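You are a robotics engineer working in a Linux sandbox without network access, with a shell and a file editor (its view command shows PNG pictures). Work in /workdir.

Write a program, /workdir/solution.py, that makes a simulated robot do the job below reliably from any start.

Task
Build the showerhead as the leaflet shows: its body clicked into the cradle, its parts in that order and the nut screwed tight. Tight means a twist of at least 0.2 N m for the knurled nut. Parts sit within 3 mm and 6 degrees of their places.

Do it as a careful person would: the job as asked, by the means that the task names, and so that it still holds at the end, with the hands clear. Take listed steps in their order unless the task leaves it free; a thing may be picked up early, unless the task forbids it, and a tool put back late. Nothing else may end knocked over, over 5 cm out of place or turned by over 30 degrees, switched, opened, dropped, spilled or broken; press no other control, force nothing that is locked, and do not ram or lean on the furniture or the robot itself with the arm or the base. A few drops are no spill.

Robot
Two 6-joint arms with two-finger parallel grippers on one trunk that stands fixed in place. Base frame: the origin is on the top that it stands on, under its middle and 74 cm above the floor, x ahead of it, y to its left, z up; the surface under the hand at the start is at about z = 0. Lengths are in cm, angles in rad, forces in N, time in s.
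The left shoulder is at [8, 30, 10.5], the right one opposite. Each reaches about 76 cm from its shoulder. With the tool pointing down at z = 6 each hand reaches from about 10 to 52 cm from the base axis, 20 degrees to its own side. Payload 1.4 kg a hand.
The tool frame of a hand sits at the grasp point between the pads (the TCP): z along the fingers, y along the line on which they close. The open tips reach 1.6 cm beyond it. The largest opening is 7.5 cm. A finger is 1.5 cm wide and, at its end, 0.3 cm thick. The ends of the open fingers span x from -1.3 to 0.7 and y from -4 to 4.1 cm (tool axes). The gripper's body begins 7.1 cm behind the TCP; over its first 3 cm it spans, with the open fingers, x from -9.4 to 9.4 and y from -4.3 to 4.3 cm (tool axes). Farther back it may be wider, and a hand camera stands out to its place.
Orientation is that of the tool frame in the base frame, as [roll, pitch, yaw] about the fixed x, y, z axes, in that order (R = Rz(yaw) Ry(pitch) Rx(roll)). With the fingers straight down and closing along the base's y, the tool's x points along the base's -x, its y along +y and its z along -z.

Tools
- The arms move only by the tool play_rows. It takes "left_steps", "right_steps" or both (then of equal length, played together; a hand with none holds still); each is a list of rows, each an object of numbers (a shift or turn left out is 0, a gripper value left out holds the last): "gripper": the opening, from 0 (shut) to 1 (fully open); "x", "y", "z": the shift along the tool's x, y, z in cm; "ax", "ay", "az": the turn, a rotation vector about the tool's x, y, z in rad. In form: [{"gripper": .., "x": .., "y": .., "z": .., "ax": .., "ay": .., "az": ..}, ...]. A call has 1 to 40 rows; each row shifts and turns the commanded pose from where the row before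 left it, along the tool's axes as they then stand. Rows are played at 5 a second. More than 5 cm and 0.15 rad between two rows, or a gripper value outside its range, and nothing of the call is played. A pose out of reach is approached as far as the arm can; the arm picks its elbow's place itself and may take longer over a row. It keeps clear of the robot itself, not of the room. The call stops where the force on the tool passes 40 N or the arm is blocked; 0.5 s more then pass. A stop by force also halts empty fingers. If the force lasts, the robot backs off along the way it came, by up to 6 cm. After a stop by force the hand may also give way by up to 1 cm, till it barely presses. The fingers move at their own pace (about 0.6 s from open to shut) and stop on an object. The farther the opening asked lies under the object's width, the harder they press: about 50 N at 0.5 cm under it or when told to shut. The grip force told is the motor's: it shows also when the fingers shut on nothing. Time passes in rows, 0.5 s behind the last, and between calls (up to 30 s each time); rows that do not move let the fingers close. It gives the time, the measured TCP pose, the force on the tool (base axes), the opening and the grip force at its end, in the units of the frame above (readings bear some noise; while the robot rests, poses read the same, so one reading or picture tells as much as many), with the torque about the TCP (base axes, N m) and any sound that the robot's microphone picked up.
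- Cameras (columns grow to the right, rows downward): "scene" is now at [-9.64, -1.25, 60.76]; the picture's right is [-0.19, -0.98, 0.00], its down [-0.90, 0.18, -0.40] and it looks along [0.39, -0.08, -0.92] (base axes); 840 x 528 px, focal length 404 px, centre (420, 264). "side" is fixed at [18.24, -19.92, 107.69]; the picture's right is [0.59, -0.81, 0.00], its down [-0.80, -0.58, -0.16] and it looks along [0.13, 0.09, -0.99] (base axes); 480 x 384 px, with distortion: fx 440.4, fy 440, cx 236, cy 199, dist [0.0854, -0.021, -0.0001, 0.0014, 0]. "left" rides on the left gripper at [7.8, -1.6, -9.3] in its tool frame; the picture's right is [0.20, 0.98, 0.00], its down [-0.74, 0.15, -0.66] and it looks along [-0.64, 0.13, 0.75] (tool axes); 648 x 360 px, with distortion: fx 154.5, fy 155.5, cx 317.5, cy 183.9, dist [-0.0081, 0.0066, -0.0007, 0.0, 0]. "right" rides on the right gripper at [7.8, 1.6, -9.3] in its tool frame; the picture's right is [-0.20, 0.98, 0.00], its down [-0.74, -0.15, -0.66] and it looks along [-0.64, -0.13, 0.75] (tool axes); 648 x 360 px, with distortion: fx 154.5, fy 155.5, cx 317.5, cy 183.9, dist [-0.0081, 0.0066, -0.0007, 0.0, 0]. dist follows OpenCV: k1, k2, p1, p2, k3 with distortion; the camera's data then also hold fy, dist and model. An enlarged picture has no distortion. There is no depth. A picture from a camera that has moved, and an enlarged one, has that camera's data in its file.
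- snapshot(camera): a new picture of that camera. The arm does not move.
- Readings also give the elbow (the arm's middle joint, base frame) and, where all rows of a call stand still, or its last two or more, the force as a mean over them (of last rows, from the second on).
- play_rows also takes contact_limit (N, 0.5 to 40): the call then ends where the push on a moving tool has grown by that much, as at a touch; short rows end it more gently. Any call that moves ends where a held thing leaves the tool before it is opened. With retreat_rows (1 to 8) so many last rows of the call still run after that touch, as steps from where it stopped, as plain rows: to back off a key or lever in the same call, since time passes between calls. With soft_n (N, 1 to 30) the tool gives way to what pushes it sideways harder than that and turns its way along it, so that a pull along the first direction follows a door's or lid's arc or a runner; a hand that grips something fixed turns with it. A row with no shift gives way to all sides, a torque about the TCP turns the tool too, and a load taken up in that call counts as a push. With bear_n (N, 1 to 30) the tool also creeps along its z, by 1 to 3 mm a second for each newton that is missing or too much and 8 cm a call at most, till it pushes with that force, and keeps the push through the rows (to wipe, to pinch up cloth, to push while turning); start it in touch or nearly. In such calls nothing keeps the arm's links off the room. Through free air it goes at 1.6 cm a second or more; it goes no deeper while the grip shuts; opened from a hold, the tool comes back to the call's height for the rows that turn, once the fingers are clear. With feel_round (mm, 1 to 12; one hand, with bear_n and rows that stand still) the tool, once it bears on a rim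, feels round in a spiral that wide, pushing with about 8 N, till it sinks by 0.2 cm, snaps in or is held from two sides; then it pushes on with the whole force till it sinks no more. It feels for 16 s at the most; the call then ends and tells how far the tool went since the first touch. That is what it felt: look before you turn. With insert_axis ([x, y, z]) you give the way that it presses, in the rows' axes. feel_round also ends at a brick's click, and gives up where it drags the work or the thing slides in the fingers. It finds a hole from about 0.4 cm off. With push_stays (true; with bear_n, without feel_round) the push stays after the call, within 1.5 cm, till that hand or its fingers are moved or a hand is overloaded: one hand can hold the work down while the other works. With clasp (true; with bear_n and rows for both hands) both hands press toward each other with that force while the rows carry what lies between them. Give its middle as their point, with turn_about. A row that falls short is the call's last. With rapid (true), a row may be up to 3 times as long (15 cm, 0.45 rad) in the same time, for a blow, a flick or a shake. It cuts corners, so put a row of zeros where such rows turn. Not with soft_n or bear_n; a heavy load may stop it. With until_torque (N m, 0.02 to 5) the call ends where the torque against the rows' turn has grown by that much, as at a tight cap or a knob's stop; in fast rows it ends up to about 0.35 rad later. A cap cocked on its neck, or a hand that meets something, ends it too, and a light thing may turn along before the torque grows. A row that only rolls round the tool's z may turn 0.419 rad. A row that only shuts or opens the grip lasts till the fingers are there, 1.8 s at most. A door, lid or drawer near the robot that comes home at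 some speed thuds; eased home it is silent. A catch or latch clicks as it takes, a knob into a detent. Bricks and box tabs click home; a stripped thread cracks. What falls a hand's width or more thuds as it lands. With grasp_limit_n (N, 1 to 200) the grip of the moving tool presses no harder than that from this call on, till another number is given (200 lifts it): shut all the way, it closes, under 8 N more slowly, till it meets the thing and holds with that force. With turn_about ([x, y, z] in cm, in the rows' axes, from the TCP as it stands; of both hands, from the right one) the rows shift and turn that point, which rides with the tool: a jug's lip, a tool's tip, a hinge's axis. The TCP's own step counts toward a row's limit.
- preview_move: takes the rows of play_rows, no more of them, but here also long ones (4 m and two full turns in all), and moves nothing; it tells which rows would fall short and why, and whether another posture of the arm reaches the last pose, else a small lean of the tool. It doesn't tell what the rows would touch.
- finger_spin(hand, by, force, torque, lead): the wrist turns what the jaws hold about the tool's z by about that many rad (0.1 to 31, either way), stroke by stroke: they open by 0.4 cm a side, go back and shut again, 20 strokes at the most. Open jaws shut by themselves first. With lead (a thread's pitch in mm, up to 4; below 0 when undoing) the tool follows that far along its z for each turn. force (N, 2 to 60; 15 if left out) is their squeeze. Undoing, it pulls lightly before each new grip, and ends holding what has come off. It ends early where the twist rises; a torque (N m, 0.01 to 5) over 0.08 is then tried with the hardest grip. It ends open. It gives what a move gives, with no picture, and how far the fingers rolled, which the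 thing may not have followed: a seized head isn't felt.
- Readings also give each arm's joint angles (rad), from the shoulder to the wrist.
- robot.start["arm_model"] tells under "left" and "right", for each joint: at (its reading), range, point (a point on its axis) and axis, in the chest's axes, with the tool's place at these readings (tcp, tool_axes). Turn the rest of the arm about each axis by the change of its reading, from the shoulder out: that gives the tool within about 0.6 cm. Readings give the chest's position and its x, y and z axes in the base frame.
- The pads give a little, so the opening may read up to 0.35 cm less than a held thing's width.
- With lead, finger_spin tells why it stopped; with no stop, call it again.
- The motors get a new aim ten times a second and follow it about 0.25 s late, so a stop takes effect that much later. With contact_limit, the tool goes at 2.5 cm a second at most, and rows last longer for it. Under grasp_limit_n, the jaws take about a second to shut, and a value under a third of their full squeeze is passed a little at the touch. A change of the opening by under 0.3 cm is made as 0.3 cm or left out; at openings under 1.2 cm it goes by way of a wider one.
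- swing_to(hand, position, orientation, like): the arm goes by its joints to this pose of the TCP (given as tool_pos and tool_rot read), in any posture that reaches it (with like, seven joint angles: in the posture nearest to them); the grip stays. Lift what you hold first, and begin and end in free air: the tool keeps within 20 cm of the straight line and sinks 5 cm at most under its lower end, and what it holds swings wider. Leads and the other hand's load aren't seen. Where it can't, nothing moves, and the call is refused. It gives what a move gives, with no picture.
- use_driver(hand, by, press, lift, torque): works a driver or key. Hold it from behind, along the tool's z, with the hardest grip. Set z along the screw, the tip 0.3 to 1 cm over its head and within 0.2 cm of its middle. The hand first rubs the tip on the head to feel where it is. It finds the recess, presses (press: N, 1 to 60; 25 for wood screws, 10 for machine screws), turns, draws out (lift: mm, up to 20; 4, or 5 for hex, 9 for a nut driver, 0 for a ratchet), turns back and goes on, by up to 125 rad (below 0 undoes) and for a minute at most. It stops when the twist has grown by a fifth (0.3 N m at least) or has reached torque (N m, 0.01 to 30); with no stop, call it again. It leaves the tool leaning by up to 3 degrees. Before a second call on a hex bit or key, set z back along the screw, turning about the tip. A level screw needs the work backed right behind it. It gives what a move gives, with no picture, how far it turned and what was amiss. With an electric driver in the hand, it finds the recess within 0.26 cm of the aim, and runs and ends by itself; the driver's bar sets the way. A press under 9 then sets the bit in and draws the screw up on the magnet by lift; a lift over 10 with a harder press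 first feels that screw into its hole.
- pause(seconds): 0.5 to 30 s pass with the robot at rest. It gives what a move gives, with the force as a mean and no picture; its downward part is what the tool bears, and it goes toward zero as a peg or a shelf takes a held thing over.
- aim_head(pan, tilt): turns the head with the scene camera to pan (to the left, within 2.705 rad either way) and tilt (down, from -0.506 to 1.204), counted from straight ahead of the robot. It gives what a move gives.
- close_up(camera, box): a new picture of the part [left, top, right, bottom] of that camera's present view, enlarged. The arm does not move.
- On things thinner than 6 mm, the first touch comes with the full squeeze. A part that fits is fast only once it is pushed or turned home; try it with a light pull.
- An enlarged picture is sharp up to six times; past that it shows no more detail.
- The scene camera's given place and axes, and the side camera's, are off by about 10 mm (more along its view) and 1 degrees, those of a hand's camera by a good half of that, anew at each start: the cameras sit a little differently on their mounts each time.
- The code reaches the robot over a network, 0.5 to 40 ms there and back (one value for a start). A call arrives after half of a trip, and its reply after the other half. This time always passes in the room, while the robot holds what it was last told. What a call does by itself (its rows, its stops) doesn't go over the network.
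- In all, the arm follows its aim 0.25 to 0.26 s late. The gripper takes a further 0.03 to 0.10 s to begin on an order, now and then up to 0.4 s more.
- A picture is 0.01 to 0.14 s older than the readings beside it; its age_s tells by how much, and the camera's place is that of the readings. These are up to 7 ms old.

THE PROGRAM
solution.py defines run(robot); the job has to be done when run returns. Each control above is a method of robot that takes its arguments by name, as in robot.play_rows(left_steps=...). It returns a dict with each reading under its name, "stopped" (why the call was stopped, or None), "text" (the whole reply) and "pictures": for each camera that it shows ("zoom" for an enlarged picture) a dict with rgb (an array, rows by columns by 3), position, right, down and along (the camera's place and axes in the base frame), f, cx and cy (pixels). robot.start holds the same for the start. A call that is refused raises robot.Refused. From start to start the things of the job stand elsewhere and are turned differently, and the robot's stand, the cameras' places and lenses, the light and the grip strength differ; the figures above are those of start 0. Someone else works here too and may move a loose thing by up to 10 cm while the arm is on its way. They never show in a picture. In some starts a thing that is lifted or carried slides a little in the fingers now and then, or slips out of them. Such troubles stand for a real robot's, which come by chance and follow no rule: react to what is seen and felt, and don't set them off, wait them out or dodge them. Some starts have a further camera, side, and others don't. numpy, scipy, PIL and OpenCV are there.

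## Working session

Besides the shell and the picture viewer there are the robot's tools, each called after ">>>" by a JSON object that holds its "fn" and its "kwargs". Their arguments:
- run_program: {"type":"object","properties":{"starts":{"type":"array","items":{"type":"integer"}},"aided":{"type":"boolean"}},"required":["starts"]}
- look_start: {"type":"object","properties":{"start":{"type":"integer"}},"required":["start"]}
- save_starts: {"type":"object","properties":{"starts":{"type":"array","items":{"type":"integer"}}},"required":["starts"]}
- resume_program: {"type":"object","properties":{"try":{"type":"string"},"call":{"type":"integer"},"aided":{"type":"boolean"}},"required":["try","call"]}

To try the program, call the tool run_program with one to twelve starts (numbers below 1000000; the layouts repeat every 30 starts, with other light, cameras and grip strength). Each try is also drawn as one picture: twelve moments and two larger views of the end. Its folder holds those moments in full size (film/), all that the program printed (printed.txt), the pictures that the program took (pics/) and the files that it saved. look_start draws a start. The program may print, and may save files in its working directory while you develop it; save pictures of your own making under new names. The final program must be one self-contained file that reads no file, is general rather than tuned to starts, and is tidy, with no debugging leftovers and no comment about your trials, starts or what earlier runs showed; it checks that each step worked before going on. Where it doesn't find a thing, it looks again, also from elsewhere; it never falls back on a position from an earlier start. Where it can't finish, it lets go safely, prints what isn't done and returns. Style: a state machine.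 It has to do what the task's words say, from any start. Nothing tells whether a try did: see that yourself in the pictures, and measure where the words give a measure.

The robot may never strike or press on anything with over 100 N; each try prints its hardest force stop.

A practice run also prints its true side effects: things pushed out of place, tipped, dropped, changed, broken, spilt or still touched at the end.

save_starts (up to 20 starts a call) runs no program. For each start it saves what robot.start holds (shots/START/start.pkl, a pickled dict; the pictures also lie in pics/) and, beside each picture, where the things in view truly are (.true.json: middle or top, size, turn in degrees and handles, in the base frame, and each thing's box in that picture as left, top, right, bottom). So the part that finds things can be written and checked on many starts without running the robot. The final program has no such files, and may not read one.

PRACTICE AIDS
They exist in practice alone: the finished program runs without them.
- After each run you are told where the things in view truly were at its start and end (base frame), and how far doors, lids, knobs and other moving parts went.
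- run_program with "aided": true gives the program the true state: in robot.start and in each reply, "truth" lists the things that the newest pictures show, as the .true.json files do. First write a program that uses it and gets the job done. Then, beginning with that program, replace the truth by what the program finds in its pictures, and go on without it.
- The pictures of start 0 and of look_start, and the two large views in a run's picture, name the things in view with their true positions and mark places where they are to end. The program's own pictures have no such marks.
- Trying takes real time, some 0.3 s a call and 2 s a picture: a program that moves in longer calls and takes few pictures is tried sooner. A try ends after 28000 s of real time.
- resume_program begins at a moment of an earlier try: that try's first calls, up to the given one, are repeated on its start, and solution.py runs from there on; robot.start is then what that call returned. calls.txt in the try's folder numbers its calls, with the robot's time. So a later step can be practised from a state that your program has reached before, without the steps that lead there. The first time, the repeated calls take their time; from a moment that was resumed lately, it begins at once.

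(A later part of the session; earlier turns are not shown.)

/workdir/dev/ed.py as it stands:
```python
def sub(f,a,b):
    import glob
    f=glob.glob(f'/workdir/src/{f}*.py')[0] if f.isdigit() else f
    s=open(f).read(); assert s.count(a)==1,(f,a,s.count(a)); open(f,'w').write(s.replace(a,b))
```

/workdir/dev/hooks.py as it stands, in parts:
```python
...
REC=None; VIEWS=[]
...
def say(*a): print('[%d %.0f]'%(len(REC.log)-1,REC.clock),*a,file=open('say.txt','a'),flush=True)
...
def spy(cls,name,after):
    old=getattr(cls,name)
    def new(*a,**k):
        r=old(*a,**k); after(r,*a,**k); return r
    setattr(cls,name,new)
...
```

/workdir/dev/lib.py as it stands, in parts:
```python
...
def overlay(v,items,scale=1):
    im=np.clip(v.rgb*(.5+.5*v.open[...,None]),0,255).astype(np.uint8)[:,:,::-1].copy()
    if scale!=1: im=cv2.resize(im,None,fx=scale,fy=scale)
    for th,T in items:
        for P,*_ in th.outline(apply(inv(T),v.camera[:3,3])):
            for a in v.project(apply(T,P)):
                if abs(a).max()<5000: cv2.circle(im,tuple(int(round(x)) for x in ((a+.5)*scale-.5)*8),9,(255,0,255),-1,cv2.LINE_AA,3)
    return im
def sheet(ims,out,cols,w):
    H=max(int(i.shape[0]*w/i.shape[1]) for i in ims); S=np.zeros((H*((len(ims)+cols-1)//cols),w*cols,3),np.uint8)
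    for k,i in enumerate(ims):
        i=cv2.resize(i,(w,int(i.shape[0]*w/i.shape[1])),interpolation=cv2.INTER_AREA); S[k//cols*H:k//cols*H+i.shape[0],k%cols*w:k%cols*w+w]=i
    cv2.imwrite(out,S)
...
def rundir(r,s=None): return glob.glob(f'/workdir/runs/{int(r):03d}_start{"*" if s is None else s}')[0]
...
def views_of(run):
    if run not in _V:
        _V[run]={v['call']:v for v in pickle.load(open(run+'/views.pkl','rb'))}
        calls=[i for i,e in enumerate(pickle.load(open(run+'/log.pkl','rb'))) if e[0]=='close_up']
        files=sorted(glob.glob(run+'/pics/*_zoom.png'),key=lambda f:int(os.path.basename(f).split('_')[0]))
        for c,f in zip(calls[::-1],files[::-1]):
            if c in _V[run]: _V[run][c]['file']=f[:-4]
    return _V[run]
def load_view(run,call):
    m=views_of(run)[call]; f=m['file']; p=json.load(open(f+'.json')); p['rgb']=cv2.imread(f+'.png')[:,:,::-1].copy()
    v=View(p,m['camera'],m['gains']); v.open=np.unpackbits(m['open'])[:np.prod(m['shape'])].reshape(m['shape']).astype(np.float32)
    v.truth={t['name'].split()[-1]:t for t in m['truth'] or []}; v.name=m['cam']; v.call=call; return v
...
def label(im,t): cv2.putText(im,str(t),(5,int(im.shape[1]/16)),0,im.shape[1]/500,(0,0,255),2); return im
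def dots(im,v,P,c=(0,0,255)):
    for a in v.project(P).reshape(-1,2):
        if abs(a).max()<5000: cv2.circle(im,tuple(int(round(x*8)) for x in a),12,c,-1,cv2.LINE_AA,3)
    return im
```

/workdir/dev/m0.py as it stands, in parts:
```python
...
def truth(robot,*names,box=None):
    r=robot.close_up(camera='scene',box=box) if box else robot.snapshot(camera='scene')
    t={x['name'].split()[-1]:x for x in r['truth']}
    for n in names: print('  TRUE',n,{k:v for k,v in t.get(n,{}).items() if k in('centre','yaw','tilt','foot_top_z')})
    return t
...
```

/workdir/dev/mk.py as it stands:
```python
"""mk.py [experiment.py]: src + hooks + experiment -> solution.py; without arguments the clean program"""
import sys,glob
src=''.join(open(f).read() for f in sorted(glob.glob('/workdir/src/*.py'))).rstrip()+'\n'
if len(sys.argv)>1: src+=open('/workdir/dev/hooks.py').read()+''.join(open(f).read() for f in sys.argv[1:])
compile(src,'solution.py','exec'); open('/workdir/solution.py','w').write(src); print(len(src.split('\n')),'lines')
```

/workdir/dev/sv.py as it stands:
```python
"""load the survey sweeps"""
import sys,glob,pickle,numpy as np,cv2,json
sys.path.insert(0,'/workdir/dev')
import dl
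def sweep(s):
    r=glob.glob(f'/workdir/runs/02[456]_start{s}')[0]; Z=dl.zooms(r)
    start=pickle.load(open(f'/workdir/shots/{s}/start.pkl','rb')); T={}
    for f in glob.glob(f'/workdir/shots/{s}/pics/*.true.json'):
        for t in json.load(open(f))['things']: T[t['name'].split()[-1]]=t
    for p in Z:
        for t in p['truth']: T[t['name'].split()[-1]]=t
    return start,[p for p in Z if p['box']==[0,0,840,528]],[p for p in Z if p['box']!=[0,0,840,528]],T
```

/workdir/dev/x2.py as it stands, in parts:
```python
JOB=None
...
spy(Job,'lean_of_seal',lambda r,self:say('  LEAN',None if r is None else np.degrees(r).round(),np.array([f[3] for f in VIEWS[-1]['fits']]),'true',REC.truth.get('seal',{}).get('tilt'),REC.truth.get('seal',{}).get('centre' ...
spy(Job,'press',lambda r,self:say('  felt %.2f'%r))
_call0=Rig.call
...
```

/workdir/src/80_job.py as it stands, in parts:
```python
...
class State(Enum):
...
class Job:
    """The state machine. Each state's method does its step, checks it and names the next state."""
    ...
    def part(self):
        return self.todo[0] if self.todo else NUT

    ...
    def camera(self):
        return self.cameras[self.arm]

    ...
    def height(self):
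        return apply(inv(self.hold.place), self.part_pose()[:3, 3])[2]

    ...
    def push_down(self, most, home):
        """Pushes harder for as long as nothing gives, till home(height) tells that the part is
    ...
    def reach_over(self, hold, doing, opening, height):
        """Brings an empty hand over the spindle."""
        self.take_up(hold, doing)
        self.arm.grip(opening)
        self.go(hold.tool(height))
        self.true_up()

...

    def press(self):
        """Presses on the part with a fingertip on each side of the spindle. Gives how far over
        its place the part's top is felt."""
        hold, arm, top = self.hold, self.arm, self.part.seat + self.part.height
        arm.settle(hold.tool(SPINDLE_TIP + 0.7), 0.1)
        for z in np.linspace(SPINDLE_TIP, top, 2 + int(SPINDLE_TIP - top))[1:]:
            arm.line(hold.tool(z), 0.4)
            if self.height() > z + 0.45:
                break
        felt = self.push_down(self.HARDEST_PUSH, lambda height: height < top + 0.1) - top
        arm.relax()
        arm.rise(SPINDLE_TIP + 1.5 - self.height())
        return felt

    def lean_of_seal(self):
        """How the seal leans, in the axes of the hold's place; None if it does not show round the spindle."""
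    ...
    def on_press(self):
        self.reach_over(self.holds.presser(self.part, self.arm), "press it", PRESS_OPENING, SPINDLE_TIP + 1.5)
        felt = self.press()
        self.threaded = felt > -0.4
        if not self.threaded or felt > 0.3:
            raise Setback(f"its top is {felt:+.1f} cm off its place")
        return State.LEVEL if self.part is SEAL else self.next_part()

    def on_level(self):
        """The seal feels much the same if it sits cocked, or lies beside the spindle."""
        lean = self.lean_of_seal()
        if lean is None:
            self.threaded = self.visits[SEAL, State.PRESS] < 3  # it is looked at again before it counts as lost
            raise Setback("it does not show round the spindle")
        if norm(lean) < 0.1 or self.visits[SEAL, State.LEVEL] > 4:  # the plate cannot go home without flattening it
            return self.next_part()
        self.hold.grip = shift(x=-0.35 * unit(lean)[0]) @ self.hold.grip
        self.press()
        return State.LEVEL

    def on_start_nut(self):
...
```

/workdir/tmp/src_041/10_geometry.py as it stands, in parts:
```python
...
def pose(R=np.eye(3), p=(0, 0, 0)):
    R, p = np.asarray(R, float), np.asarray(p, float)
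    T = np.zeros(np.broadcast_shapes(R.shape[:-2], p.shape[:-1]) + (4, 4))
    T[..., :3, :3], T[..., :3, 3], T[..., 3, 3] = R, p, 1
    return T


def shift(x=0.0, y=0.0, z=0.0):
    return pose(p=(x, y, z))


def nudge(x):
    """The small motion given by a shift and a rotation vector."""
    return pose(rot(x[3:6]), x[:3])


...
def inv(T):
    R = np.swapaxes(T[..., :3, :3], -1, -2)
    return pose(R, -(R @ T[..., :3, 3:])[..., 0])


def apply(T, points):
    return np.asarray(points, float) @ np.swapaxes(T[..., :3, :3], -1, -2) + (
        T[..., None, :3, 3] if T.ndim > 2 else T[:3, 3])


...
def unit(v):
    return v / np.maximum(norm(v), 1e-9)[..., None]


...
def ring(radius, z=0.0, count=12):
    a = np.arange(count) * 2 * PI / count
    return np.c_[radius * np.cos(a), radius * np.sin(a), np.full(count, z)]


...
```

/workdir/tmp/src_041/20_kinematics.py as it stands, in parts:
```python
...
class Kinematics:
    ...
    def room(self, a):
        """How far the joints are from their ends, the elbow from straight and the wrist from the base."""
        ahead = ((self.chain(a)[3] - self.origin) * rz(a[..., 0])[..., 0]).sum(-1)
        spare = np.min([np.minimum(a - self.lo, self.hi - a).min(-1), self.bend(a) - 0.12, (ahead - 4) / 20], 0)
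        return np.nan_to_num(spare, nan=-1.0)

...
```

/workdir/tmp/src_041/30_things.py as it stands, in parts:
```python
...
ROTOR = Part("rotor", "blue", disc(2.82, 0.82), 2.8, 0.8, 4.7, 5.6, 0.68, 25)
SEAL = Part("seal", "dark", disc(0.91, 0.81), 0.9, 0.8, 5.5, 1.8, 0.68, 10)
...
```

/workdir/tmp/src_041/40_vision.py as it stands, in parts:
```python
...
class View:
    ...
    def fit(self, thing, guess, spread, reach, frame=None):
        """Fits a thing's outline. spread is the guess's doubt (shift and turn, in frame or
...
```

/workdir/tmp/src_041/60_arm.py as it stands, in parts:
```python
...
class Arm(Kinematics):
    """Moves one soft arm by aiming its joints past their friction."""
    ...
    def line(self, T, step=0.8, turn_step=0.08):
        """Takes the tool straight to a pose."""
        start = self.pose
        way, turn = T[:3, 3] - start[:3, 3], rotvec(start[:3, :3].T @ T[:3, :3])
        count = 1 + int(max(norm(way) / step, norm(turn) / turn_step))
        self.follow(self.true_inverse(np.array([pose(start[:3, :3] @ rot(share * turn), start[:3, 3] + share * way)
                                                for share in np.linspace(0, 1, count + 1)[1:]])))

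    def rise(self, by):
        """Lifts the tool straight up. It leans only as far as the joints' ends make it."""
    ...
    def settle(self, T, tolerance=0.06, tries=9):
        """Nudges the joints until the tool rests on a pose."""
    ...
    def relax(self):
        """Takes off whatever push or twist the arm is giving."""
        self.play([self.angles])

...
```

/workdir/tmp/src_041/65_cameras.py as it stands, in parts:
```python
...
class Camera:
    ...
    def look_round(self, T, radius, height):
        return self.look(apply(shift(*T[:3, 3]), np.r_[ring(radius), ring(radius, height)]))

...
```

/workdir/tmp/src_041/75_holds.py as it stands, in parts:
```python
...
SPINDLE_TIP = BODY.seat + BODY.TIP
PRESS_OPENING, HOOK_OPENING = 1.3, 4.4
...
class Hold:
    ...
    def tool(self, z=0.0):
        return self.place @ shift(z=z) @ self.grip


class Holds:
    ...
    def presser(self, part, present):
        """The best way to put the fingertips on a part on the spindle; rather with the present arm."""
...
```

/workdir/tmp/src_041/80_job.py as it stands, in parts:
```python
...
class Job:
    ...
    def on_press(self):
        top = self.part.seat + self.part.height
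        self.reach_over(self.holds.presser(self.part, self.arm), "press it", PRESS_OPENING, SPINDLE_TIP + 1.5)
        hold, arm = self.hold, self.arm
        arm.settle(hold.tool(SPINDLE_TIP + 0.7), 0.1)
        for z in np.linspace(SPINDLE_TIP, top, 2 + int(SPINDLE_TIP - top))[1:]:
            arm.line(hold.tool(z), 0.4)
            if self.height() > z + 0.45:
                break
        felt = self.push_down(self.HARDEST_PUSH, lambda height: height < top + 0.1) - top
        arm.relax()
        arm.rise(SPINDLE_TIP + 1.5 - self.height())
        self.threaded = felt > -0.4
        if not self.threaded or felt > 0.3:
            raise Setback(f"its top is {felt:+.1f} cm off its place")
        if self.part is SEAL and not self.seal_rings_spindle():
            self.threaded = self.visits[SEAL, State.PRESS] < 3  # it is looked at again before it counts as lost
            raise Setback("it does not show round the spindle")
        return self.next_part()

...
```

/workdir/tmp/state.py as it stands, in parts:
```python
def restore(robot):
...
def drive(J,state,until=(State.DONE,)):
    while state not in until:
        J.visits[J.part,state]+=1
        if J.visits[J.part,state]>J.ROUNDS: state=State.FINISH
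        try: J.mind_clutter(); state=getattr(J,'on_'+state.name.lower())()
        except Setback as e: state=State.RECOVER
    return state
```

>>> {"fn": "resume_program", "kwargs": {"try": "runs/040_start64", "call": 765, "aided": true}}

```text
start 64: the program ran to its end; ended at 926 s after 83 calls; force stops 0; side effects: none; picture: runs/045_start64/film.png
truly, at the start (base frame, cm): mesh strainer middle [12.0, 13.4, 0.4], turned 139.0 degrees; pleated filter middle [16.9, -17.1, 0.5], turned 73.0 degrees; bead cartridge middle [26.1, 5.0, 0.5], turned -160.0 degrees; spray rotor middle [44.2, -8.9, 0.4], turned 15.0 degrees; spindle seal middle [47.6, -28.3, 0.4], turned -81.0 degrees; spray plate middle [45.0, -20.6, 0.8], turned -1.0 degrees; showerhead body middle [34.4, -50.6, 3.5], turned 112.0 degrees; knurled nut middle [34.9, 7.7, 0.7], turned -113.0 degrees; showerhead leaflet middle [65.1, -16.9, 13.3], turned -91.0 degrees
truly, at the end (base frame, cm): mesh strainer middle [31.0, -12.0, 2.3], turned 93.0 degrees; pleated filter middle [31.0, -12.0, 3.2], turned -7.0 degrees; bead cartridge middle [31.0, -12.0, 4.2], turned 178.0 degrees; spray rotor middle [31.0, -12.0, 5.1], turned 15.0 degrees; spindle seal middle [31.0, -12.1, 6.1], turned -8.0 degrees; spray plate middle [45.0, -20.6, 0.8], turned -1.0 degrees; showerhead body middle [31.0, -19.6, 4.7], turned -90.0 degrees; knurled nut middle [34.9, 7.7, 0.7], turned -113.0 degrees; showerhead leaflet middle [65.1, -16.9, 13.3], turned -91.0 degrees
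[19 832]   bear 4 h 6.88 xy [ 0.22 -0.03] F [-2.2, -1.0, 6.4] 
[20 834]   bear 8 h 6.85 xy [ 0.21 -0.02] F [-0.7, -0.6, 10.0] 
[21 836]   bear 12 h 6.74 xy [ 0.19 -0.02] F [-0.8, -0.1, 14.5] 
[22 838]   bear 16 h 6.69 xy [ 0.19 -0.03] F [-0.1, 2.2, 18.8] 
[23 840]   bear 20 h 6.58 xy [ 0.17 -0.04] F [0.5, 0.7, 21.7] 
[24 841]   bear 24 h 6.22 xy [ 0.01 -0.04] F [0.8, 2.5, 25.7] 
[26 845]   felt 0.10
[27 845]   LEAN [  7. -15.] [0.67 0.78] true 18 [31.0, -12.1, 6.2]
[33 853]   bear 4 h 6.68 xy [0.12 0.04] F [-0.6, -0.9, 6.1] 
[34 855]   bear 8 h 6.61 xy [0.09 0.01] F [-2.2, -1.1, 9.9] 
[35 857]   bear 12 h 6.57 xy [0.09 0.02] F [0.7, 0.2, 13.9] 
[36 858]   bear 16 h 6.54 xy [0.08 0.02] F [0.6, 0.2, 19.6] 
[37 860]   bear 20 h 6.46 xy [0.06 0.02] F [0.5, 1.2, 23.1] 
[38 862]   bear 24 h 6.22 xy [-0.12  0.01] F [0.1, 0.4, 25.2] 
[39 863]   bear 24 h 6.06 xy [-0.13 -0.01] F [-1.0, 0.6, 25.7] 
[41 867]   felt -0.06
[42 867]   LEAN [  7. -15.] [0.71 0.79] true 18 [31.0, -12.1, 6.2]
[48 875]   bear 4 h 6.68 xy [-0.08  0.03] F [-0.8, -1.1, 7.3] 
[49 877]   bear 8 h 6.65 xy [-0.07  0.02] F [-0.8, -0.2, 10.8] 
[50 879]   bear 12 h 6.61 xy [-0.08  0.02] F [1.1, 0.9, 15.5] 
[51 880]   bear 16 h 6.54 xy [-0.11  0.  ] F [-0.9, 0.8, 18.6] 
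[52 882]   bear 20 h 6.38 xy [-0.27  0.01] F [1.0, 0.6, 23.7] 
[53 884]   bear 24 h 6.11 xy [-0.35 -0.01] F [-0.3, 0.3, 27.1] 
[55 887]   felt -0.01
[56 887]   LEAN [ -0. -16.] [0.63 0.74] true 16 [31.0, -12.1, 6.1]
[61 894]   bear 4 h 6.62 xy [-0.01  0.02] F [-1.3, -1.3, 5.2] 
[62 896]   bear 8 h 6.59 xy [-0.02  0.02] F [1.4, 0.0, 11.6] 
[63 898]   bear 12 h 6.56 xy [-0.02  0.01] F [2.3, 1.9, 17.0] 
[64 900]   bear 16 h 6.53 xy [-0.03  0.02] F [1.4, 0.1, 19.5] 
[65 901]   bear 20 h 6.49 xy [-0.03  0.01] F [-0.9, -1.2, 21.7] 
[66 903]   bear 24 h 6.14 xy [-0.24  0.01] F [0.2, -0.2, 26.3] 
[68 907]   felt 0.02
[69 907]   LEAN [  1. -15.] [0.71 0.79] true 16 [31.0, -12.1, 6.1]
[74 914]   bear 4 h 6.62 xy [-0.09  0.03] F [-0.6, 0.6, 7.0] 
[75 916]   bear 8 h 6.58 xy [-0.1   0.02] F [0.6, 0.6, 10.7] 
[76 917]   bear 12 h 6.53 xy [-0.09  0.02] F [-1.4, -0.6, 13.6] 
[77 919]   bear 16 h 6.49 xy [-0.08  0.02] F [-2.1, -0.2, 18.6] 
[78 921]   bear 20 h 6.43 xy [-0.09  0.03] F [-1.1, -0.4, 22.0] 
[79 922]   bear 24 h 6.07 xy [-0.27  0.01] F [-1.8, 0.8, 24.4] 
[81 926]   felt -0.05
[82 926]   LEAN [  1. -14.] [0.77 0.78] true 16 [31.0, -12.1, 6.1]
[83 926]   DONE seal [ 31.31 -11.97   5.5 ] err [0.31 0.13 0.1 ] tilt 16
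```

```bash
cd /workdir; awk '/== PRESS plate/,/DONE plate/' runs/040_start64/say.txt | cut -c1-120; awk '/== PRESS seal/,/DONE seal/' runs/039_start86/say.txt | cut -c1-120; awk '/== PRESS plate/,/DONE plate/' runs/039_start86/say.txt | cut -c1-120
cat > dev/x8.py <<'E'
OFF=0.0
_ro=Job.reach_over
def _ro2(self,hold,*a):
    _ro(self,hold,*a)
    if self.visits[SEAL,State.PRESS]==1: self.hold.grip=shift(x=OFF)@self.hold.grip
Job.reach_over=_ro2
def _look_b(r,self,T,F):
    JOB.camera.look_round(JOB.hold.place@shift(z=6),1.6,1.0); t=REC.truth['seal']; say('  true',t['centre'],t['tilt'],t['foot_top_z'],'w',self.opening)
spy(Arm,'bear',_look_b)
_pd=Job.push_down
Job.push_down=lambda self,most,home:_pd(self,most,lambda h:False)
def go(robot):
    J=restore(robot); J.room.places.pop(SEAL,None); J.threaded=True
    drive(J,State.PRESS,(State.LOCATE,State.FINISH,State.DONE,State.LEVEL))
    J.lean_of_seal()
    print(''.join(l for l in open('say.txt') if any(k in l for k in ('LEAN','felt','bear','!!','DONE','true'))))
E
python dev/mk.py dev/x2.py tmp/state.py dev/x8.py
```

```text
[839 883] == PRESS plate
[839 883]   hold right cost 2.2 tilt 0.15 [ 0.62  0.22  0.24 -0.59  0.   -0.06]
[845 886]   trueup 0.92 [-0.08  0.09 -0.01]
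[849 892]   bear 4 h 7.92 xy [-0.01 -0.06] F [-1.8, -0.9, 5.6] 
[850 894]   bear 8 h 7.83 xy [-0.03 -0.05] F [-1.5, 0.3, 9.8] 
[851 895]   bear 12 h 7.53 xy [-0.18 -0.02] F [-0.1, -0.8, 12.7] 
[852 897]   bear 12 h 7.51 xy [-0.16 -0.03] F [-1.5, -0.5, 14.0] 
[853 899]   bear 16 h 7.48 xy [-0.17 -0.04] F [0.7, 0.2, 19.1] 
[854 900]   bear 20 h 7.41 xy [-0.24 -0.03] F [2.1, 0.7, 24.2] 
[855 902]   bear 24 h 7.19 xy [-0.37 -0.04] F [0.9, -0.4, 26.4] 
[858 905]   DONE plate [ 31.31 -11.97   5.7 ] err [0.41 0.03 0.  ]
[733 750] == PRESS seal
[733 750]   hold right cost 2.3 tilt 0.30 [ 0.52  0.47 -0.11 -0.66  0.03  0.03]
[739 754]   trueup 0.90 [-0.04  0.03 -0.  ]
[745 764]   bear 4 h 6.92 xy [-0.11  0.05] F [-2.6, -2.0, 3.8] 
[746 766]   bear 8 h 6.53 xy [-0.18  0.03] F [-3.3, -1.7, 7.2] 
[747 768]   bear 8 h 6.51 xy [-0.17  0.02] F [-1.6, -0.9, 9.3] 
[748 770]   bear 12 h 6.42 xy [-0.16  0.  ] F [2.1, 1.6, 16.4] 
[749 772]   bear 16 h 6.29 xy [-0.14 -0.  ] F [0.7, 1.1, 19.7] 
[752 775]   RINGS 1.00
[753 775]   DONE seal [42.53 -9.11  5.5 ] err [ 0.53 -0.01  0.  ] tilt 18
[877 905] == PRESS plate
[877 905]   hold right cost 2.3 tilt 0.30 [ 0.52  0.47 -0.11 -0.66  0.03  0.03]
[883 909]   trueup 0.89 [-0.03 -0.02 -0.02]
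[892 919]   settle left [-0.08 -0.04 -0.11] 0.011
[894 924]   bear 4 h 7.76 xy [-0.26 -0.  ] F [-5.4, -2.6, 4.0] 
[895 926]   bear 8 h 7.68 xy [-0.28 -0.  ] F [-1.1, -1.1, 8.9] 
[896 928]   bear 12 h 7.49 xy [-0.32  0.02] F [-1.9, -1.4, 12.6] 
[897 930]   bear 16 h 7.16 xy [-0.3   0.02] F [-0.4, 0.2, 17.5] 
[900 934]   DONE plate [42.53 -9.11  5.7 ] err [ 0.53 -0.11  0.  ]
2323 lines
```

>>> {"fn": "resume_program", "kwargs": {"try": "runs/040_start64", "call": 765, "aided": true}}

```text
start 64: the program ran to its end; ended at 850 s after 40 calls; force stops 0; side effects: none; picture: runs/046_start64/film.png
truly, at the start (base frame, cm): mesh strainer middle [12.0, 13.4, 0.4], turned 139.0 degrees; pleated filter middle [16.9, -17.1, 0.5], turned 73.0 degrees; bead cartridge middle [26.1, 5.0, 0.5], turned -160.0 degrees; spray rotor middle [44.2, -8.9, 0.4], turned 15.0 degrees; spindle seal middle [47.6, -28.3, 0.4], turned -81.0 degrees; spray plate middle [45.0, -20.6, 0.8], turned -1.0 degrees; showerhead body middle [34.4, -50.6, 3.5], turned 112.0 degrees; knurled nut middle [34.9, 7.7, 0.7], turned -113.0 degrees; showerhead leaflet middle [65.1, -16.9, 13.3], turned -91.0 degrees
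truly, at the end (base frame, cm): mesh strainer middle [31.0, -12.0, 2.3], turned 93.0 degrees; pleated filter middle [31.0, -12.0, 3.2], turned -7.0 degrees; bead cartridge middle [31.0, -12.1, 4.2], turned 177.0 degrees; spray rotor middle [31.0, -12.0, 5.1], turned 15.0 degrees; spindle seal middle [31.0, -12.0, 6.1], turned -9.0 degrees; spray plate middle [45.0, -20.6, 0.8], turned -1.0 degrees; showerhead body middle [31.0, -19.6, 4.7], turned -90.0 degrees; knurled nut middle [34.9, 7.7, 0.7], turned -113.0 degrees; showerhead leaflet middle [65.1, -16.9, 13.3], turned -91.0 degrees
[13 824]   trueup 0.90 [-0.08  0.08 -0.  ]
[18 831]   bear 4 h 6.86 xy [ 0.16 -0.08] F [-1.0, -0.3, 6.2] 
[19 831]   true [31.0, -12.1, 6.4] 17 [5.7, 7.1] w 1.3
[20 833]   bear 8 h 6.78 xy [ 0.18 -0.08] F [-2.9, -1.3, 10.0] 
[21 833]   true [31.0, -12.1, 6.4] 18 [5.6, 7.1] w 1.3
[22 835]   bear 12 h 6.74 xy [ 0.19 -0.07] F [0.0, -0.7, 13.9] 
[23 835]   true [31.0, -12.1, 6.3] 18 [5.6, 7.1] w 1.3
[24 837]   bear 16 h 6.64 xy [ 0.19 -0.07] F [0.9, 0.8, 19.8] 
[25 837]   true [31.0, -12.1, 6.3] 18 [5.6, 7.0] w 1.3
[26 838]   bear 20 h 6.45 xy [ 0.05 -0.07] F [2.0, 1.5, 23.2] 
[27 838]   true [31.0, -12.1, 6.2] 18 [5.5, 7.0] w 1.3
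[28 840]   bear 20 h 6.42 xy [ 0.08 -0.08] F [0.3, 1.0, 22.4] 
[29 840]   true [31.0, -12.1, 6.2] 18 [5.4, 6.9] w 1.3
[30 841]   bear 24 h 6.24 xy [ 0.02 -0.1 ] F [1.7, 1.6, 28.1] 
[31 841]   true [31.0, -12.1, 6.2] 18 [5.4, 6.9] w 1.3
[32 843]   bear 28 h 5.96 xy [-0.04 -0.04] F [1.8, 2.0, 31.1] 
[33 843]   true [31.0, -12.0, 6.1] 18 [5.4, 6.9] w 1.3
[34 845]   bear 28 h 5.94 xy [-0.03 -0.05] F [1.9, 1.7, 32.1] 
[35 845]   true [31.0, -12.0, 6.1] 18 [5.4, 6.9] w 1.3
[36 847]   bear 32 h 5.90 xy [-0.05 -0.03] F [2.3, 1.0, 36.6] 
[37 847]   true [31.0, -12.0, 6.1] 18 [5.4, 6.9] w 1.3
[39 850]   felt -0.17
[40 850]   LEAN [  8. -14.] [0.63 0.79] true 18 [31.0, -12.0, 6.1]
```

```bash
cd /workdir/dev; python - <<'E'
from lib import *
run=rundir(46,64); V=views_of(run); print(list(V))
sheet([label(overlay(load_view(run,c),[]),c) for c in (13,19,23,27,33,37,40)],'/workdir/tmp/a.png',3,440)
E
```

```text
[13, 19, 21, 23, 25, 27, 29, 31, 33, 35, 37, 40]
```

View /workdir/tmp/a.png

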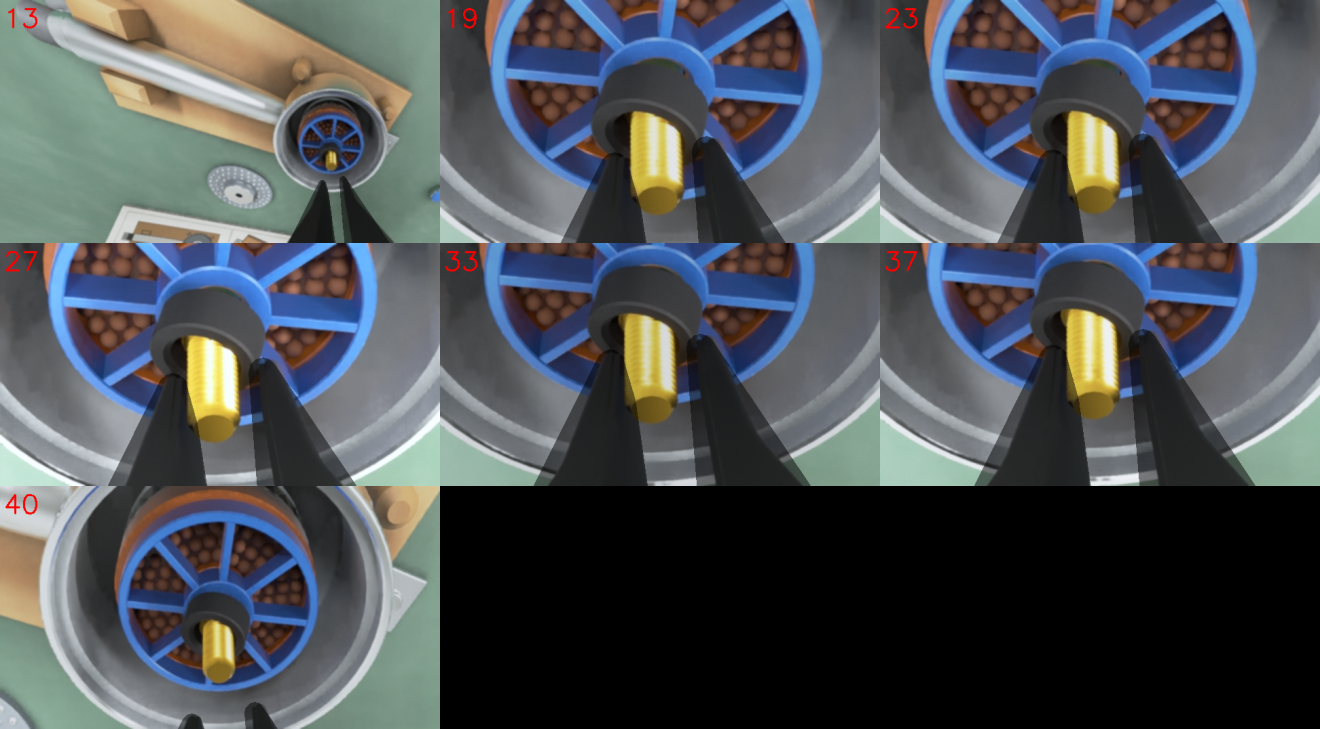

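```bash
cd /workdir; grep -n "^PAD" -B2 -A26 solution.py | head -70; grep -n "class HandCamera" -A62 solution.py; cat dev/fing.py | head -40
```

```text
1460-TILTS = (0.0, 0.15, -0.15, 0.3, -0.3, 0.45, -0.45, 0.6, 0.75)  # about the line on which the fingers close
1461-TURNS = np.arange(32) * PI / 16
1462:PAD = np.array([0.15, 0.0, 1.05])  # where the pads bear, in the tool frame
1463-SPINDLE_TIP = BODY.seat + BODY.TIP
1464-PRESS_OPENING, HOOK_OPENING = 1.3, 4.4
1465-LINE_OF_SIGHT = np.linspace(0.2, 0.8, 8)[:, None] * (7.8, -1.6, -9.3)  # from the fingers to the hand camera
1466-
1467-
1468-def grip_of(part, tilt, turn=0.0):
1469-    """The tool's pose in the frame of a part that it holds."""
1470-    height = part.pad + 0.55 * (np.cos(tilt) + abs(np.sin(tilt)) - 1)
1471-    return pose(rz(turn) @ ry(-tilt) @ DOWN, height * UP) @ pose(p=-PAD)
1472-
1473-
1474-def fingertips(tilt):
1475-    """The tool's pose when the ends of its fingers press on the origin."""
1476-    return pose(ry(-tilt) @ DOWN) @ shift(-0.2 - 0.45 * np.sign(tilt), 0, -1.6)
1477-
1478-
1479-def open_for(part):
1480-    return min(part.width + 2.0, Arm.FULL_OPENING)
1481-
1482-
1483-def lift_of(part):
1484-    """How far over its place on the bench a part is approached and left."""
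1485-    return 5.5 if part is BODY else 4.0
1486-
1487-
1488-def stations_at_work(part):
1156:class HandCamera(Camera):
1157-    """The camera on a gripper. Its views of the cradle teach the arm's true model."""
1158-
1159-    MASK_MARGIN = 0.12
1160-    UNSTEADINESS = (0.035, 0.001)
1161-
1162-    def __init__(self, rig, arm):
1163-        super().__init__(rig, arm.hand)
1164-        self.arm, self.sightings = arm, []
1165-        self.covariance = np.diag(arm.SPREAD ** 2)
1166-        rig.call("pause", seconds=1.5)
1167-        self.mount = inv(arm.read_pose(arm.reply)) @ given_pose(self.picture((0, 0, *self.size)))
1168-
1169-    def pose_at(self, angles, slack, errors):
1170-        return self.arm.true_pose(angles, slack, errors) @ self.mount @ nudge(errors[self.arm.SEAT])
1171-
1172-    @property
1173-    def pose(self):
1174-        return self.pose_at(self.arm.angles, self.arm.slack, self.arm.errors)
1175-
1176-    def note(self, given):
1177-        self.arm.observe(given @ inv(self.mount))
1178-
1179-    def learn(self, view, fit, cradle):
1180-        arm = self.arm
1181-        self.sightings.append(Sighting.of((arm.angles, arm.slack), view, fit, self.UNSTEADINESS))
1182-        angles, slack = map(np.array, zip(*(s.state for s in self.sightings)))
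1183-        arm.errors, self.covariance = adjust(
1184-            lambda errors: np.array([s.misfit(camera, cradle) for s, camera
1185-                                     in zip(self.sightings, self.pose_at(angles, slack, errors))]),
1186-            arm.PRIOR, arm.SPREAD)
1187-
1188-    def cradle_here(self, cradle, hidden):
1189-        """The cradle's pose as the arm's model has it just here; hidden are spheres in the way."""
1190-        view = self.look(apply(cradle, corners(CRADLE.LO - 1, CRADLE.HI + 1)))
1191-        for balls in hidden:
1192-            view.hide(balls, 0.2)
1193-        fit = view.fit(CRADLE, cradle, [0.1, 0.1, 0.1, 0.003, 0.003, 0.003], 0.5, cradle @ shift(z=8))
1194-        return fit.pose if fit.share > 0.4 else cradle
1195-
1196-    def lookouts(self, points, count=4000):
1197-        """Joint angles from which all these points show, clear of the fingers."""
1198-        arm, random, middle = self.arm, np.random.default_rng(1), points.mean(0)
1199-        places = middle + random.uniform((-14, -14, 10), (14, 14, 20), (count, 3))
1200-        yaw, tilt, roll = random.uniform((-1.7, -0.4, -0.45), (1.7, 0.7, 0.45), (count, 3)).T
1201-        bearing = np.arctan2(*(middle - arm.origin)[1::-1])
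1202-        angles = arm.true_inverse(pose(rz(bearing) @ ry(-tilt) @ rx(roll) @ rz(yaw) @ DOWN, places))
1203-        angles = angles[arm.room(angles) > 0.12]
1204-        cameras = self.pose_at(angles, 0.0, arm.errors)
1205-        pixels = self.pixels(cameras, points) / self.size
1206-        framed = ((pixels > (0.12, 0.06)) & (pixels < (0.88, 0.66))).all((1, 2))
1207-        return angles[framed & (norm(cameras[:, :3, 3] - middle) < 30)]
1208-
1209-    def most_telling(self, lookouts):
1210-        """The index of the lookout whose view would teach most."""
1211-        errors = self.arm.errors
1212-        here = inv(self.pose_at(lookouts, 0.0, errors))
1213-        _, J = jacobian(lambda x: unnudge(here @ self.pose_at(lookouts, 0.0, x)), errors)
1214-        J = J / np.repeat(self.UNSTEADINESS, 3)[:, None] / 2
1215-        return np.linalg.slogdet(np.eye(6) + J @ self.covariance @ J.swapaxes(1, 2))[1].argmax()
1216-
1217-
1218-# ---------------------------------------------------------- finding things
from vis0 import *
Z=zooms('runs/008_start1'); print(len(Z))
ims=[]
for i in (0,2,4,6,8,9,7,10):
    p=Z[i]; T=read_pose(p['read'],'left'); ax=0 if i>=8 else 1; big=i in(7,10)
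    s=16 if big else 45; u,v=np.meshgrid((np.arange(560)-280)/s,(np.arange(560)-(500 if big else 430))/s)
    P=np.zeros(u.shape+(3,)); P[...,ax]=u; P[...,2]=v; uv=project(p,tf(T,P)).astype(np.float32)-.5
    im=cv2.remap(np.clip(p['rgb'][:,:,::-1]*1.6,0,255).astype(np.uint8),uv[...,0],uv[...,1],cv2.INTER_LINEAR)
    st=5 if big else 1
    for k in range(-35,20,st):
        x=int(280+k*s); y=int((500 if big else 430)+k*s); c=(0,0,255) if k==0 else (255,200,0)
        o=im.copy(); cv2.line(o,(x,0),(x,560),c,1); cv2.line(o,(0,y),(560,y),c,1); im=cv2.addWeighted(im,.6,o,.4,0)
    cv2.putText(im,f"{'xy'[ax]}-z w={p['read']['left_gripper_width']} grid {st}",(5,20),0,.6,(255,0,255),2); ims.append(im)
ims.append(0*ims[0])
cv2.imwrite('tmp/a.png',np.vstack([np.hstack(ims[i:i+3]) for i in (0,3,6)]))
```

```bash
cd /workdir/dev; python - <<'E'
from lib import *
run=rundir(46,64); st=pickle.load(open(rundir(40,64)+'/state_rotor.pkl','rb'))
ims=[]
for c in (19,27,40):
    v=load_view(run,c); tool=v.camera@inv(nudge(st['errors'][1][Arm.SEAT]))@inv(st['mounts'][1])
    im=np.clip(v.rgb[:,:,::-1]*1.5,0,255).astype(np.uint8).copy()
    P=np.array([[x,y,1.6] for x in (-.25,.2,.65) for y in (-.95,-.65,.65,.95)])
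    dots(im,v,apply(tool,P)); 
    place=views_of(run)[40]['fits'][0][1]
    r=v.fit(ROTOR,place@shift(z=-.8),(0.3,0.3,0.15,0,0,0),0.6)
    dots(im,v,apply(r.pose,ring(.9,1.6)),(0,255,0)); dots(im,v,apply(r.pose,np.array([[x,0,1.6] for x in np.arange(-.9,1,.3)]+[[0,x,1.6] for x in np.arange(-.9,1,.3)])),(255,255,0))
    print(c,'%.2f'%r.share,apply(inv(place),r.pose[:3,3]),'model tip in rotor frame',apply(inv(r.pose)@tool,[.65,0,1.6]), 'seat',st['errors'][1][Arm.SEAT])
    ims.append(im)
sheet(ims,'/workdir/tmp/a.png',2,660)
E
```

```text
19 0.89 [-0.01 -0.04 -0.84] model tip in rotor frame [ 0.22 -0.04  2.19] seat [-0.14 -0.12  0.75  0.01  0.   -0.  ]
27 0.91 [-0.16 -0.06 -1.08] model tip in rotor frame [ 0.27 -0.03  2.  ] seat [-0.14 -0.12  0.75  0.01  0.   -0.  ]
40 0.65 [ 0.03 -0.03 -0.78] model tip in rotor frame [ 0.16 -0.02  4.77] seat [-0.14 -0.12  0.75  0.01  0.   -0.  ]
```

View /workdir/tmp/a.png

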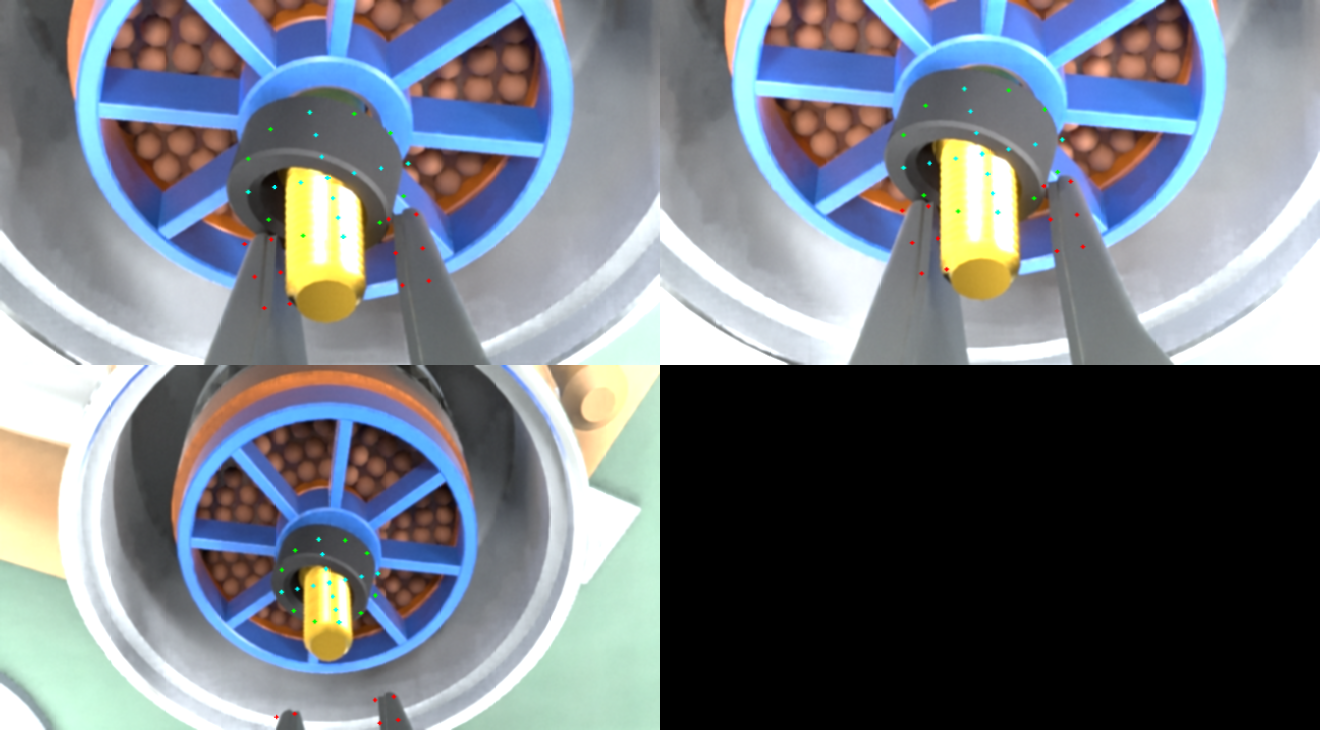

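```bash
cd /workdir; python - <<'E'
import sys; sys.path.insert(0,'dev')
from ed import sub
sub('80','''    def press(self):
        """Presses on the part with a fingertip on each side of the spindle. Gives how far over
        its place the part's top is felt."""
        hold, arm, top = self.hold, self.arm, self.part.seat + self.part.height
        arm.settle(hold.tool(SPINDLE_TIP + 0.7), 0.1)
        for z in np.linspace(SPINDLE_TIP, top, 2 + int(SPINDLE_TIP - top))[1:]:
            arm.line(hold.tool(z), 0.4)
            if self.height() > z + 0.45:
                break
        felt = self.push_down(self.HARDEST_PUSH, lambda height: height < top + 0.1) - top
        arm.relax()
        arm.rise(SPINDLE_TIP + 1.5 - self.height())
        return felt
''','''    def press_home(self):
        """Presses with the fingertips and lifts them again. Gives how far over its place the part's top was felt."""
        top = self.part.seat + self.part.height
        felt = self.push_down(self.HARDEST_PUSH, lambda height: height < top + 0.1) - top
        self.arm.relax()
        self.arm.rise(SPINDLE_TIP + 1.5 - self.height())
        return felt
''')
sub('80','''        self.reach_over(self.holds.presser(self.part, self.arm), "press it", PRESS_OPENING, SPINDLE_TIP + 1.5)
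        felt = self.press()
''','''        top = self.part.seat + self.part.height
        self.reach_over(self.holds.presser(self.part, self.arm), "press it", PRESS_OPENING, SPINDLE_TIP + 1.5)
        hold, arm = self.hold, self.arm
        arm.settle(hold.tool(SPINDLE_TIP + 0.7), 0.1)
        for z in np.linspace(SPINDLE_TIP, top, 2 + int(SPINDLE_TIP - top))[1:]:
            arm.line(hold.tool(z), 0.4)
            if self.height() > z + 0.45:
                break
        felt = self.press_home()
''')
sub('80','''        self.hold.grip = shift(x=-0.35 * unit(lean)[0]) @ self.hold.grip
        self.press()
        return State.LEVEL
''','''        hold, arm, centred = self.hold, self.arm, self.hold.grip
        arm.settle(hold.tool(SPINDLE_TIP + 0.7), 0.1)
        arm.line(hold.tool(SPINDLE_TIP - 0.6), 0.4)
        hold.grip = shift(*unit(lean) * (-0.25, 0.25)) @ centred  # one fingertip is now over the raised side
        arm.settle(hold.tool(SPINDLE_TIP - 1.0), tries=5)
        self.press_home()
        hold.grip = centred
        return State.LEVEL
''')
sub('dev/x2.py',"spy(Job,'press',","spy(Job,'press_home',")
E
cat > dev/x8.py <<'E'
OFF=(0.0,0.0)
_ro=Job.reach_over
def _ro2(self,hold,*a):
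    _ro(self,hold,*a)
    if self.visits[SEAL,State.PRESS]==1: self.hold.grip=shift(*OFF)@self.hold.grip
Job.reach_over=_ro2
_ph=Job.press_home
def _ph2(self):
    r=_ph(self)
    if self.visits[SEAL,State.PRESS]==1 and self.visits[SEAL,State.LEVEL]==0: self.hold.grip=inv(shift(*OFF))@self.hold.grip
    return r
Job.press_home=_ph2
def _look_b(r,self,T,F):
    JOB.camera.look_round(JOB.hold.place@shift(z=6),1.6,1.0); t=REC.truth['seal']; say('  true',t['centre'],t['tilt'],t['foot_top_z'])
spy(Arm,'bear',_look_b)
def go(robot):
    J=restore(robot); J.room.places.pop(SEAL,None); J.threaded=True
    drive(J,State.PRESS,(State.LOCATE,State.FINISH,State.DONE))
    print(''.join(l.split(']',1)[1].split(' F ')[0].strip()+(' | ' if 'bear' in l else '\n') for l in open('say.txt') if any(k in l for k in ('LEAN','felt','bear','!!','DONE','  true ','settle'))))
E
python dev/mk.py dev/x2.py tmp/state.py dev/x8.py
```

```text
2332 lines
```

>>> {"fn": "resume_program", "kwargs": {"try": "runs/040_start64", "call": 765, "aided": true}}

```text
start 64: the program ran to its end; ended at 879 s after 67 calls; force stops 0; side effects: none; picture: runs/047_start64/film.png
truly, at the start (base frame, cm): mesh strainer middle [12.0, 13.4, 0.4], turned 139.0 degrees; pleated filter middle [16.9, -17.1, 0.5], turned 73.0 degrees; bead cartridge middle [26.1, 5.0, 0.5], turned -160.0 degrees; spray rotor middle [44.2, -8.9, 0.4], turned 15.0 degrees; spindle seal middle [47.6, -28.3, 0.4], turned -81.0 degrees; spray plate middle [45.0, -20.6, 0.8], turned -1.0 degrees; showerhead body middle [34.4, -50.6, 3.5], turned 112.0 degrees; knurled nut middle [34.9, 7.7, 0.7], turned -113.0 degrees; showerhead leaflet middle [65.1, -16.9, 13.3], turned -91.0 degrees
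truly, at the end (base frame, cm): mesh strainer middle [31.0, -12.0, 2.3], turned 93.0 degrees; pleated filter middle [31.0, -12.0, 3.2], turned -7.0 degrees; bead cartridge middle [31.0, -12.0, 4.2], turned 177.0 degrees; spray rotor middle [31.0, -11.9, 5.1], turned 15.0 degrees; spindle seal middle [31.0, -12.1, 5.9], turned -8.0 degrees; spray plate middle [45.0, -20.6, 0.8], turned -1.0 degrees; showerhead body middle [31.0, -19.6, 4.7], turned -90.0 degrees; knurled nut middle [34.9, 7.7, 0.7], turned -113.0 degrees; showerhead leaflet middle [65.1, -16.9, 13.3], turned -91.0 degrees
bear 4 h 6.85 xy [ 0.18 -0.03] | true [31.0, -12.1, 6.3] 17 [5.6, 7.1]
bear 8 h 6.80 xy [ 0.19 -0.02] | true [31.0, -12.1, 6.3] 17 [5.6, 7.1]
bear 12 h 6.71 xy [ 0.15 -0.02] | true [31.0, -12.1, 6.3] 18 [5.6, 7.1]
bear 16 h 6.61 xy [ 0.15 -0.03] | true [31.0, -12.1, 6.3] 18 [5.5, 7.0]
bear 20 h 6.54 xy [ 0.15 -0.06] | true [31.0, -12.1, 6.2] 18 [5.5, 7.0]
bear 24 h 6.24 xy [-0.03 -0.06] | true [31.0, -12.1, 6.2] 18 [5.4, 6.9]
bear 24 h 6.14 xy [-0.03 -0.05] | true [31.0, -12.1, 6.2] 18 [5.4, 6.9]
felt -0.01
LEAN [  8. -15.] [0.64 0.79] true 18 [31.0, -12.1, 6.2]
settle left [ 0.06 -0.01 -0.02] 0.002
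bear 4 h 7.05 xy [ 0.05 -0.06] | true [31.0, -12.1, 6.2] 18 [5.4, 6.9]
bear 8 h 6.76 xy [0.02 0.02] | true [31.0, -12.0, 6.1] 8 [5.5, 6.6]
bear 8 h 6.74 xy [0.03 0.01] | true [31.0, -12.0, 6.1] 8 [5.5, 6.6]
bear 12 h 6.58 xy [-0.08  0.  ] | true [31.0, -12.1, 5.9] 0 [5.5, 6.3]
bear 16 h 6.53 xy [-0.08  0.  ] | true [31.0, -12.1, 5.9] 0 [5.5, 6.3]
bear 20 h 6.41 xy [-0.2  -0.02] | true [31.0, -12.1, 5.9] 0 [5.5, 6.3]
bear 24 h 6.22 xy [-0.29 -0.02] | true [31.0, -12.1, 5.9] 0 [5.5, 6.3]
felt 0.10
LEAN [-2. -0.] [0.79 0.79] true 0 [31.0, -12.1, 5.9]
DONE seal [ 31.31 -11.97   5.5 ] err [0.31 0.13 0.  ]
```

```bash
cd /workdir; sed -i 's/^OFF=.*/OFF=(-0.55,0.0)/' dev/x8.py; python dev/mk.py dev/x2.py tmp/state.py dev/x8.py
```

```text
2332 lines
```

>>> {"fn": "resume_program", "kwargs": {"try": "runs/040_start64", "call": 765, "aided": true}}

```text
start 64: the program ran to its end; ended at 847 s after 37 calls; force stops 0; side effects: none; picture: runs/048_start64/film.png
truly, at the start (base frame, cm): mesh strainer middle [12.0, 13.4, 0.4], turned 139.0 degrees; pleated filter middle [16.9, -17.1, 0.5], turned 73.0 degrees; bead cartridge middle [26.1, 5.0, 0.5], turned -160.0 degrees; spray rotor middle [44.2, -8.9, 0.4], turned 15.0 degrees; spindle seal middle [47.6, -28.3, 0.4], turned -81.0 degrees; spray plate middle [45.0, -20.6, 0.8], turned -1.0 degrees; showerhead body middle [34.4, -50.6, 3.5], turned 112.0 degrees; knurled nut middle [34.9, 7.7, 0.7], turned -113.0 degrees; showerhead leaflet middle [65.1, -16.9, 13.3], turned -91.0 degrees
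truly, at the end (base frame, cm): mesh strainer middle [31.0, -12.0, 2.3], turned 93.0 degrees; pleated filter middle [31.0, -12.0, 3.2], turned -7.0 degrees; bead cartridge middle [31.0, -12.1, 4.2], turned 177.0 degrees; spray rotor middle [31.0, -12.0, 5.1], turned 15.0 degrees; spindle seal middle [31.0, -12.0, 5.9], turned -11.0 degrees; spray plate middle [45.0, -20.6, 0.8], turned -1.0 degrees; showerhead body middle [31.0, -19.6, 4.7], turned -90.0 degrees; knurled nut middle [34.9, 7.7, 0.7], turned -113.0 degrees; showerhead leaflet middle [65.1, -16.9, 13.3], turned -91.0 degrees
bear 4 h 7.15 xy [0.14 0.02] | true [31.0, -12.1, 6.5] 5 [6.0, 7.0]
bear 8 h 7.09 xy [0.09 0.02] | true [31.0, -12.1, 6.4] 9 [5.8, 7.0]
bear 12 h 6.80 xy [0.13 0.03] | true [31.0, -12.1, 6.1] 8 [5.6, 6.7]
bear 12 h 6.72 xy [0.14 0.06] | true [31.0, -12.0, 6.1] 7 [5.5, 6.6]
bear 16 h 6.51 xy [0.2  0.03] | true [31.0, -12.0, 5.9] 0 [5.5, 6.3]
bear 16 h 6.50 xy [0.21 0.05] | true [31.0, -12.0, 5.9] 0 [5.5, 6.3]
bear 20 h 6.35 xy [0.05 0.03] | true [31.0, -12.0, 5.9] 0 [5.5, 6.3]
bear 24 h 6.10 xy [-0.01  0.03] | true [31.0, -12.0, 5.9] 0 [5.5, 6.3]
felt -0.04
LEAN [-2.  0.] [0.69 0.7 ] true 0 [31.0, -12.0, 5.9]
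DONE seal [ 31.31 -11.97   5.5 ] err [0.31 0.03 0.  ]
```

```bash
cd /workdir; sed -i 's/^OFF=.*/OFF=(0.3,-0.15)/' dev/x8.py; python dev/mk.py dev/x2.py tmp/state.py dev/x8.py
```

```text
2332 lines
```

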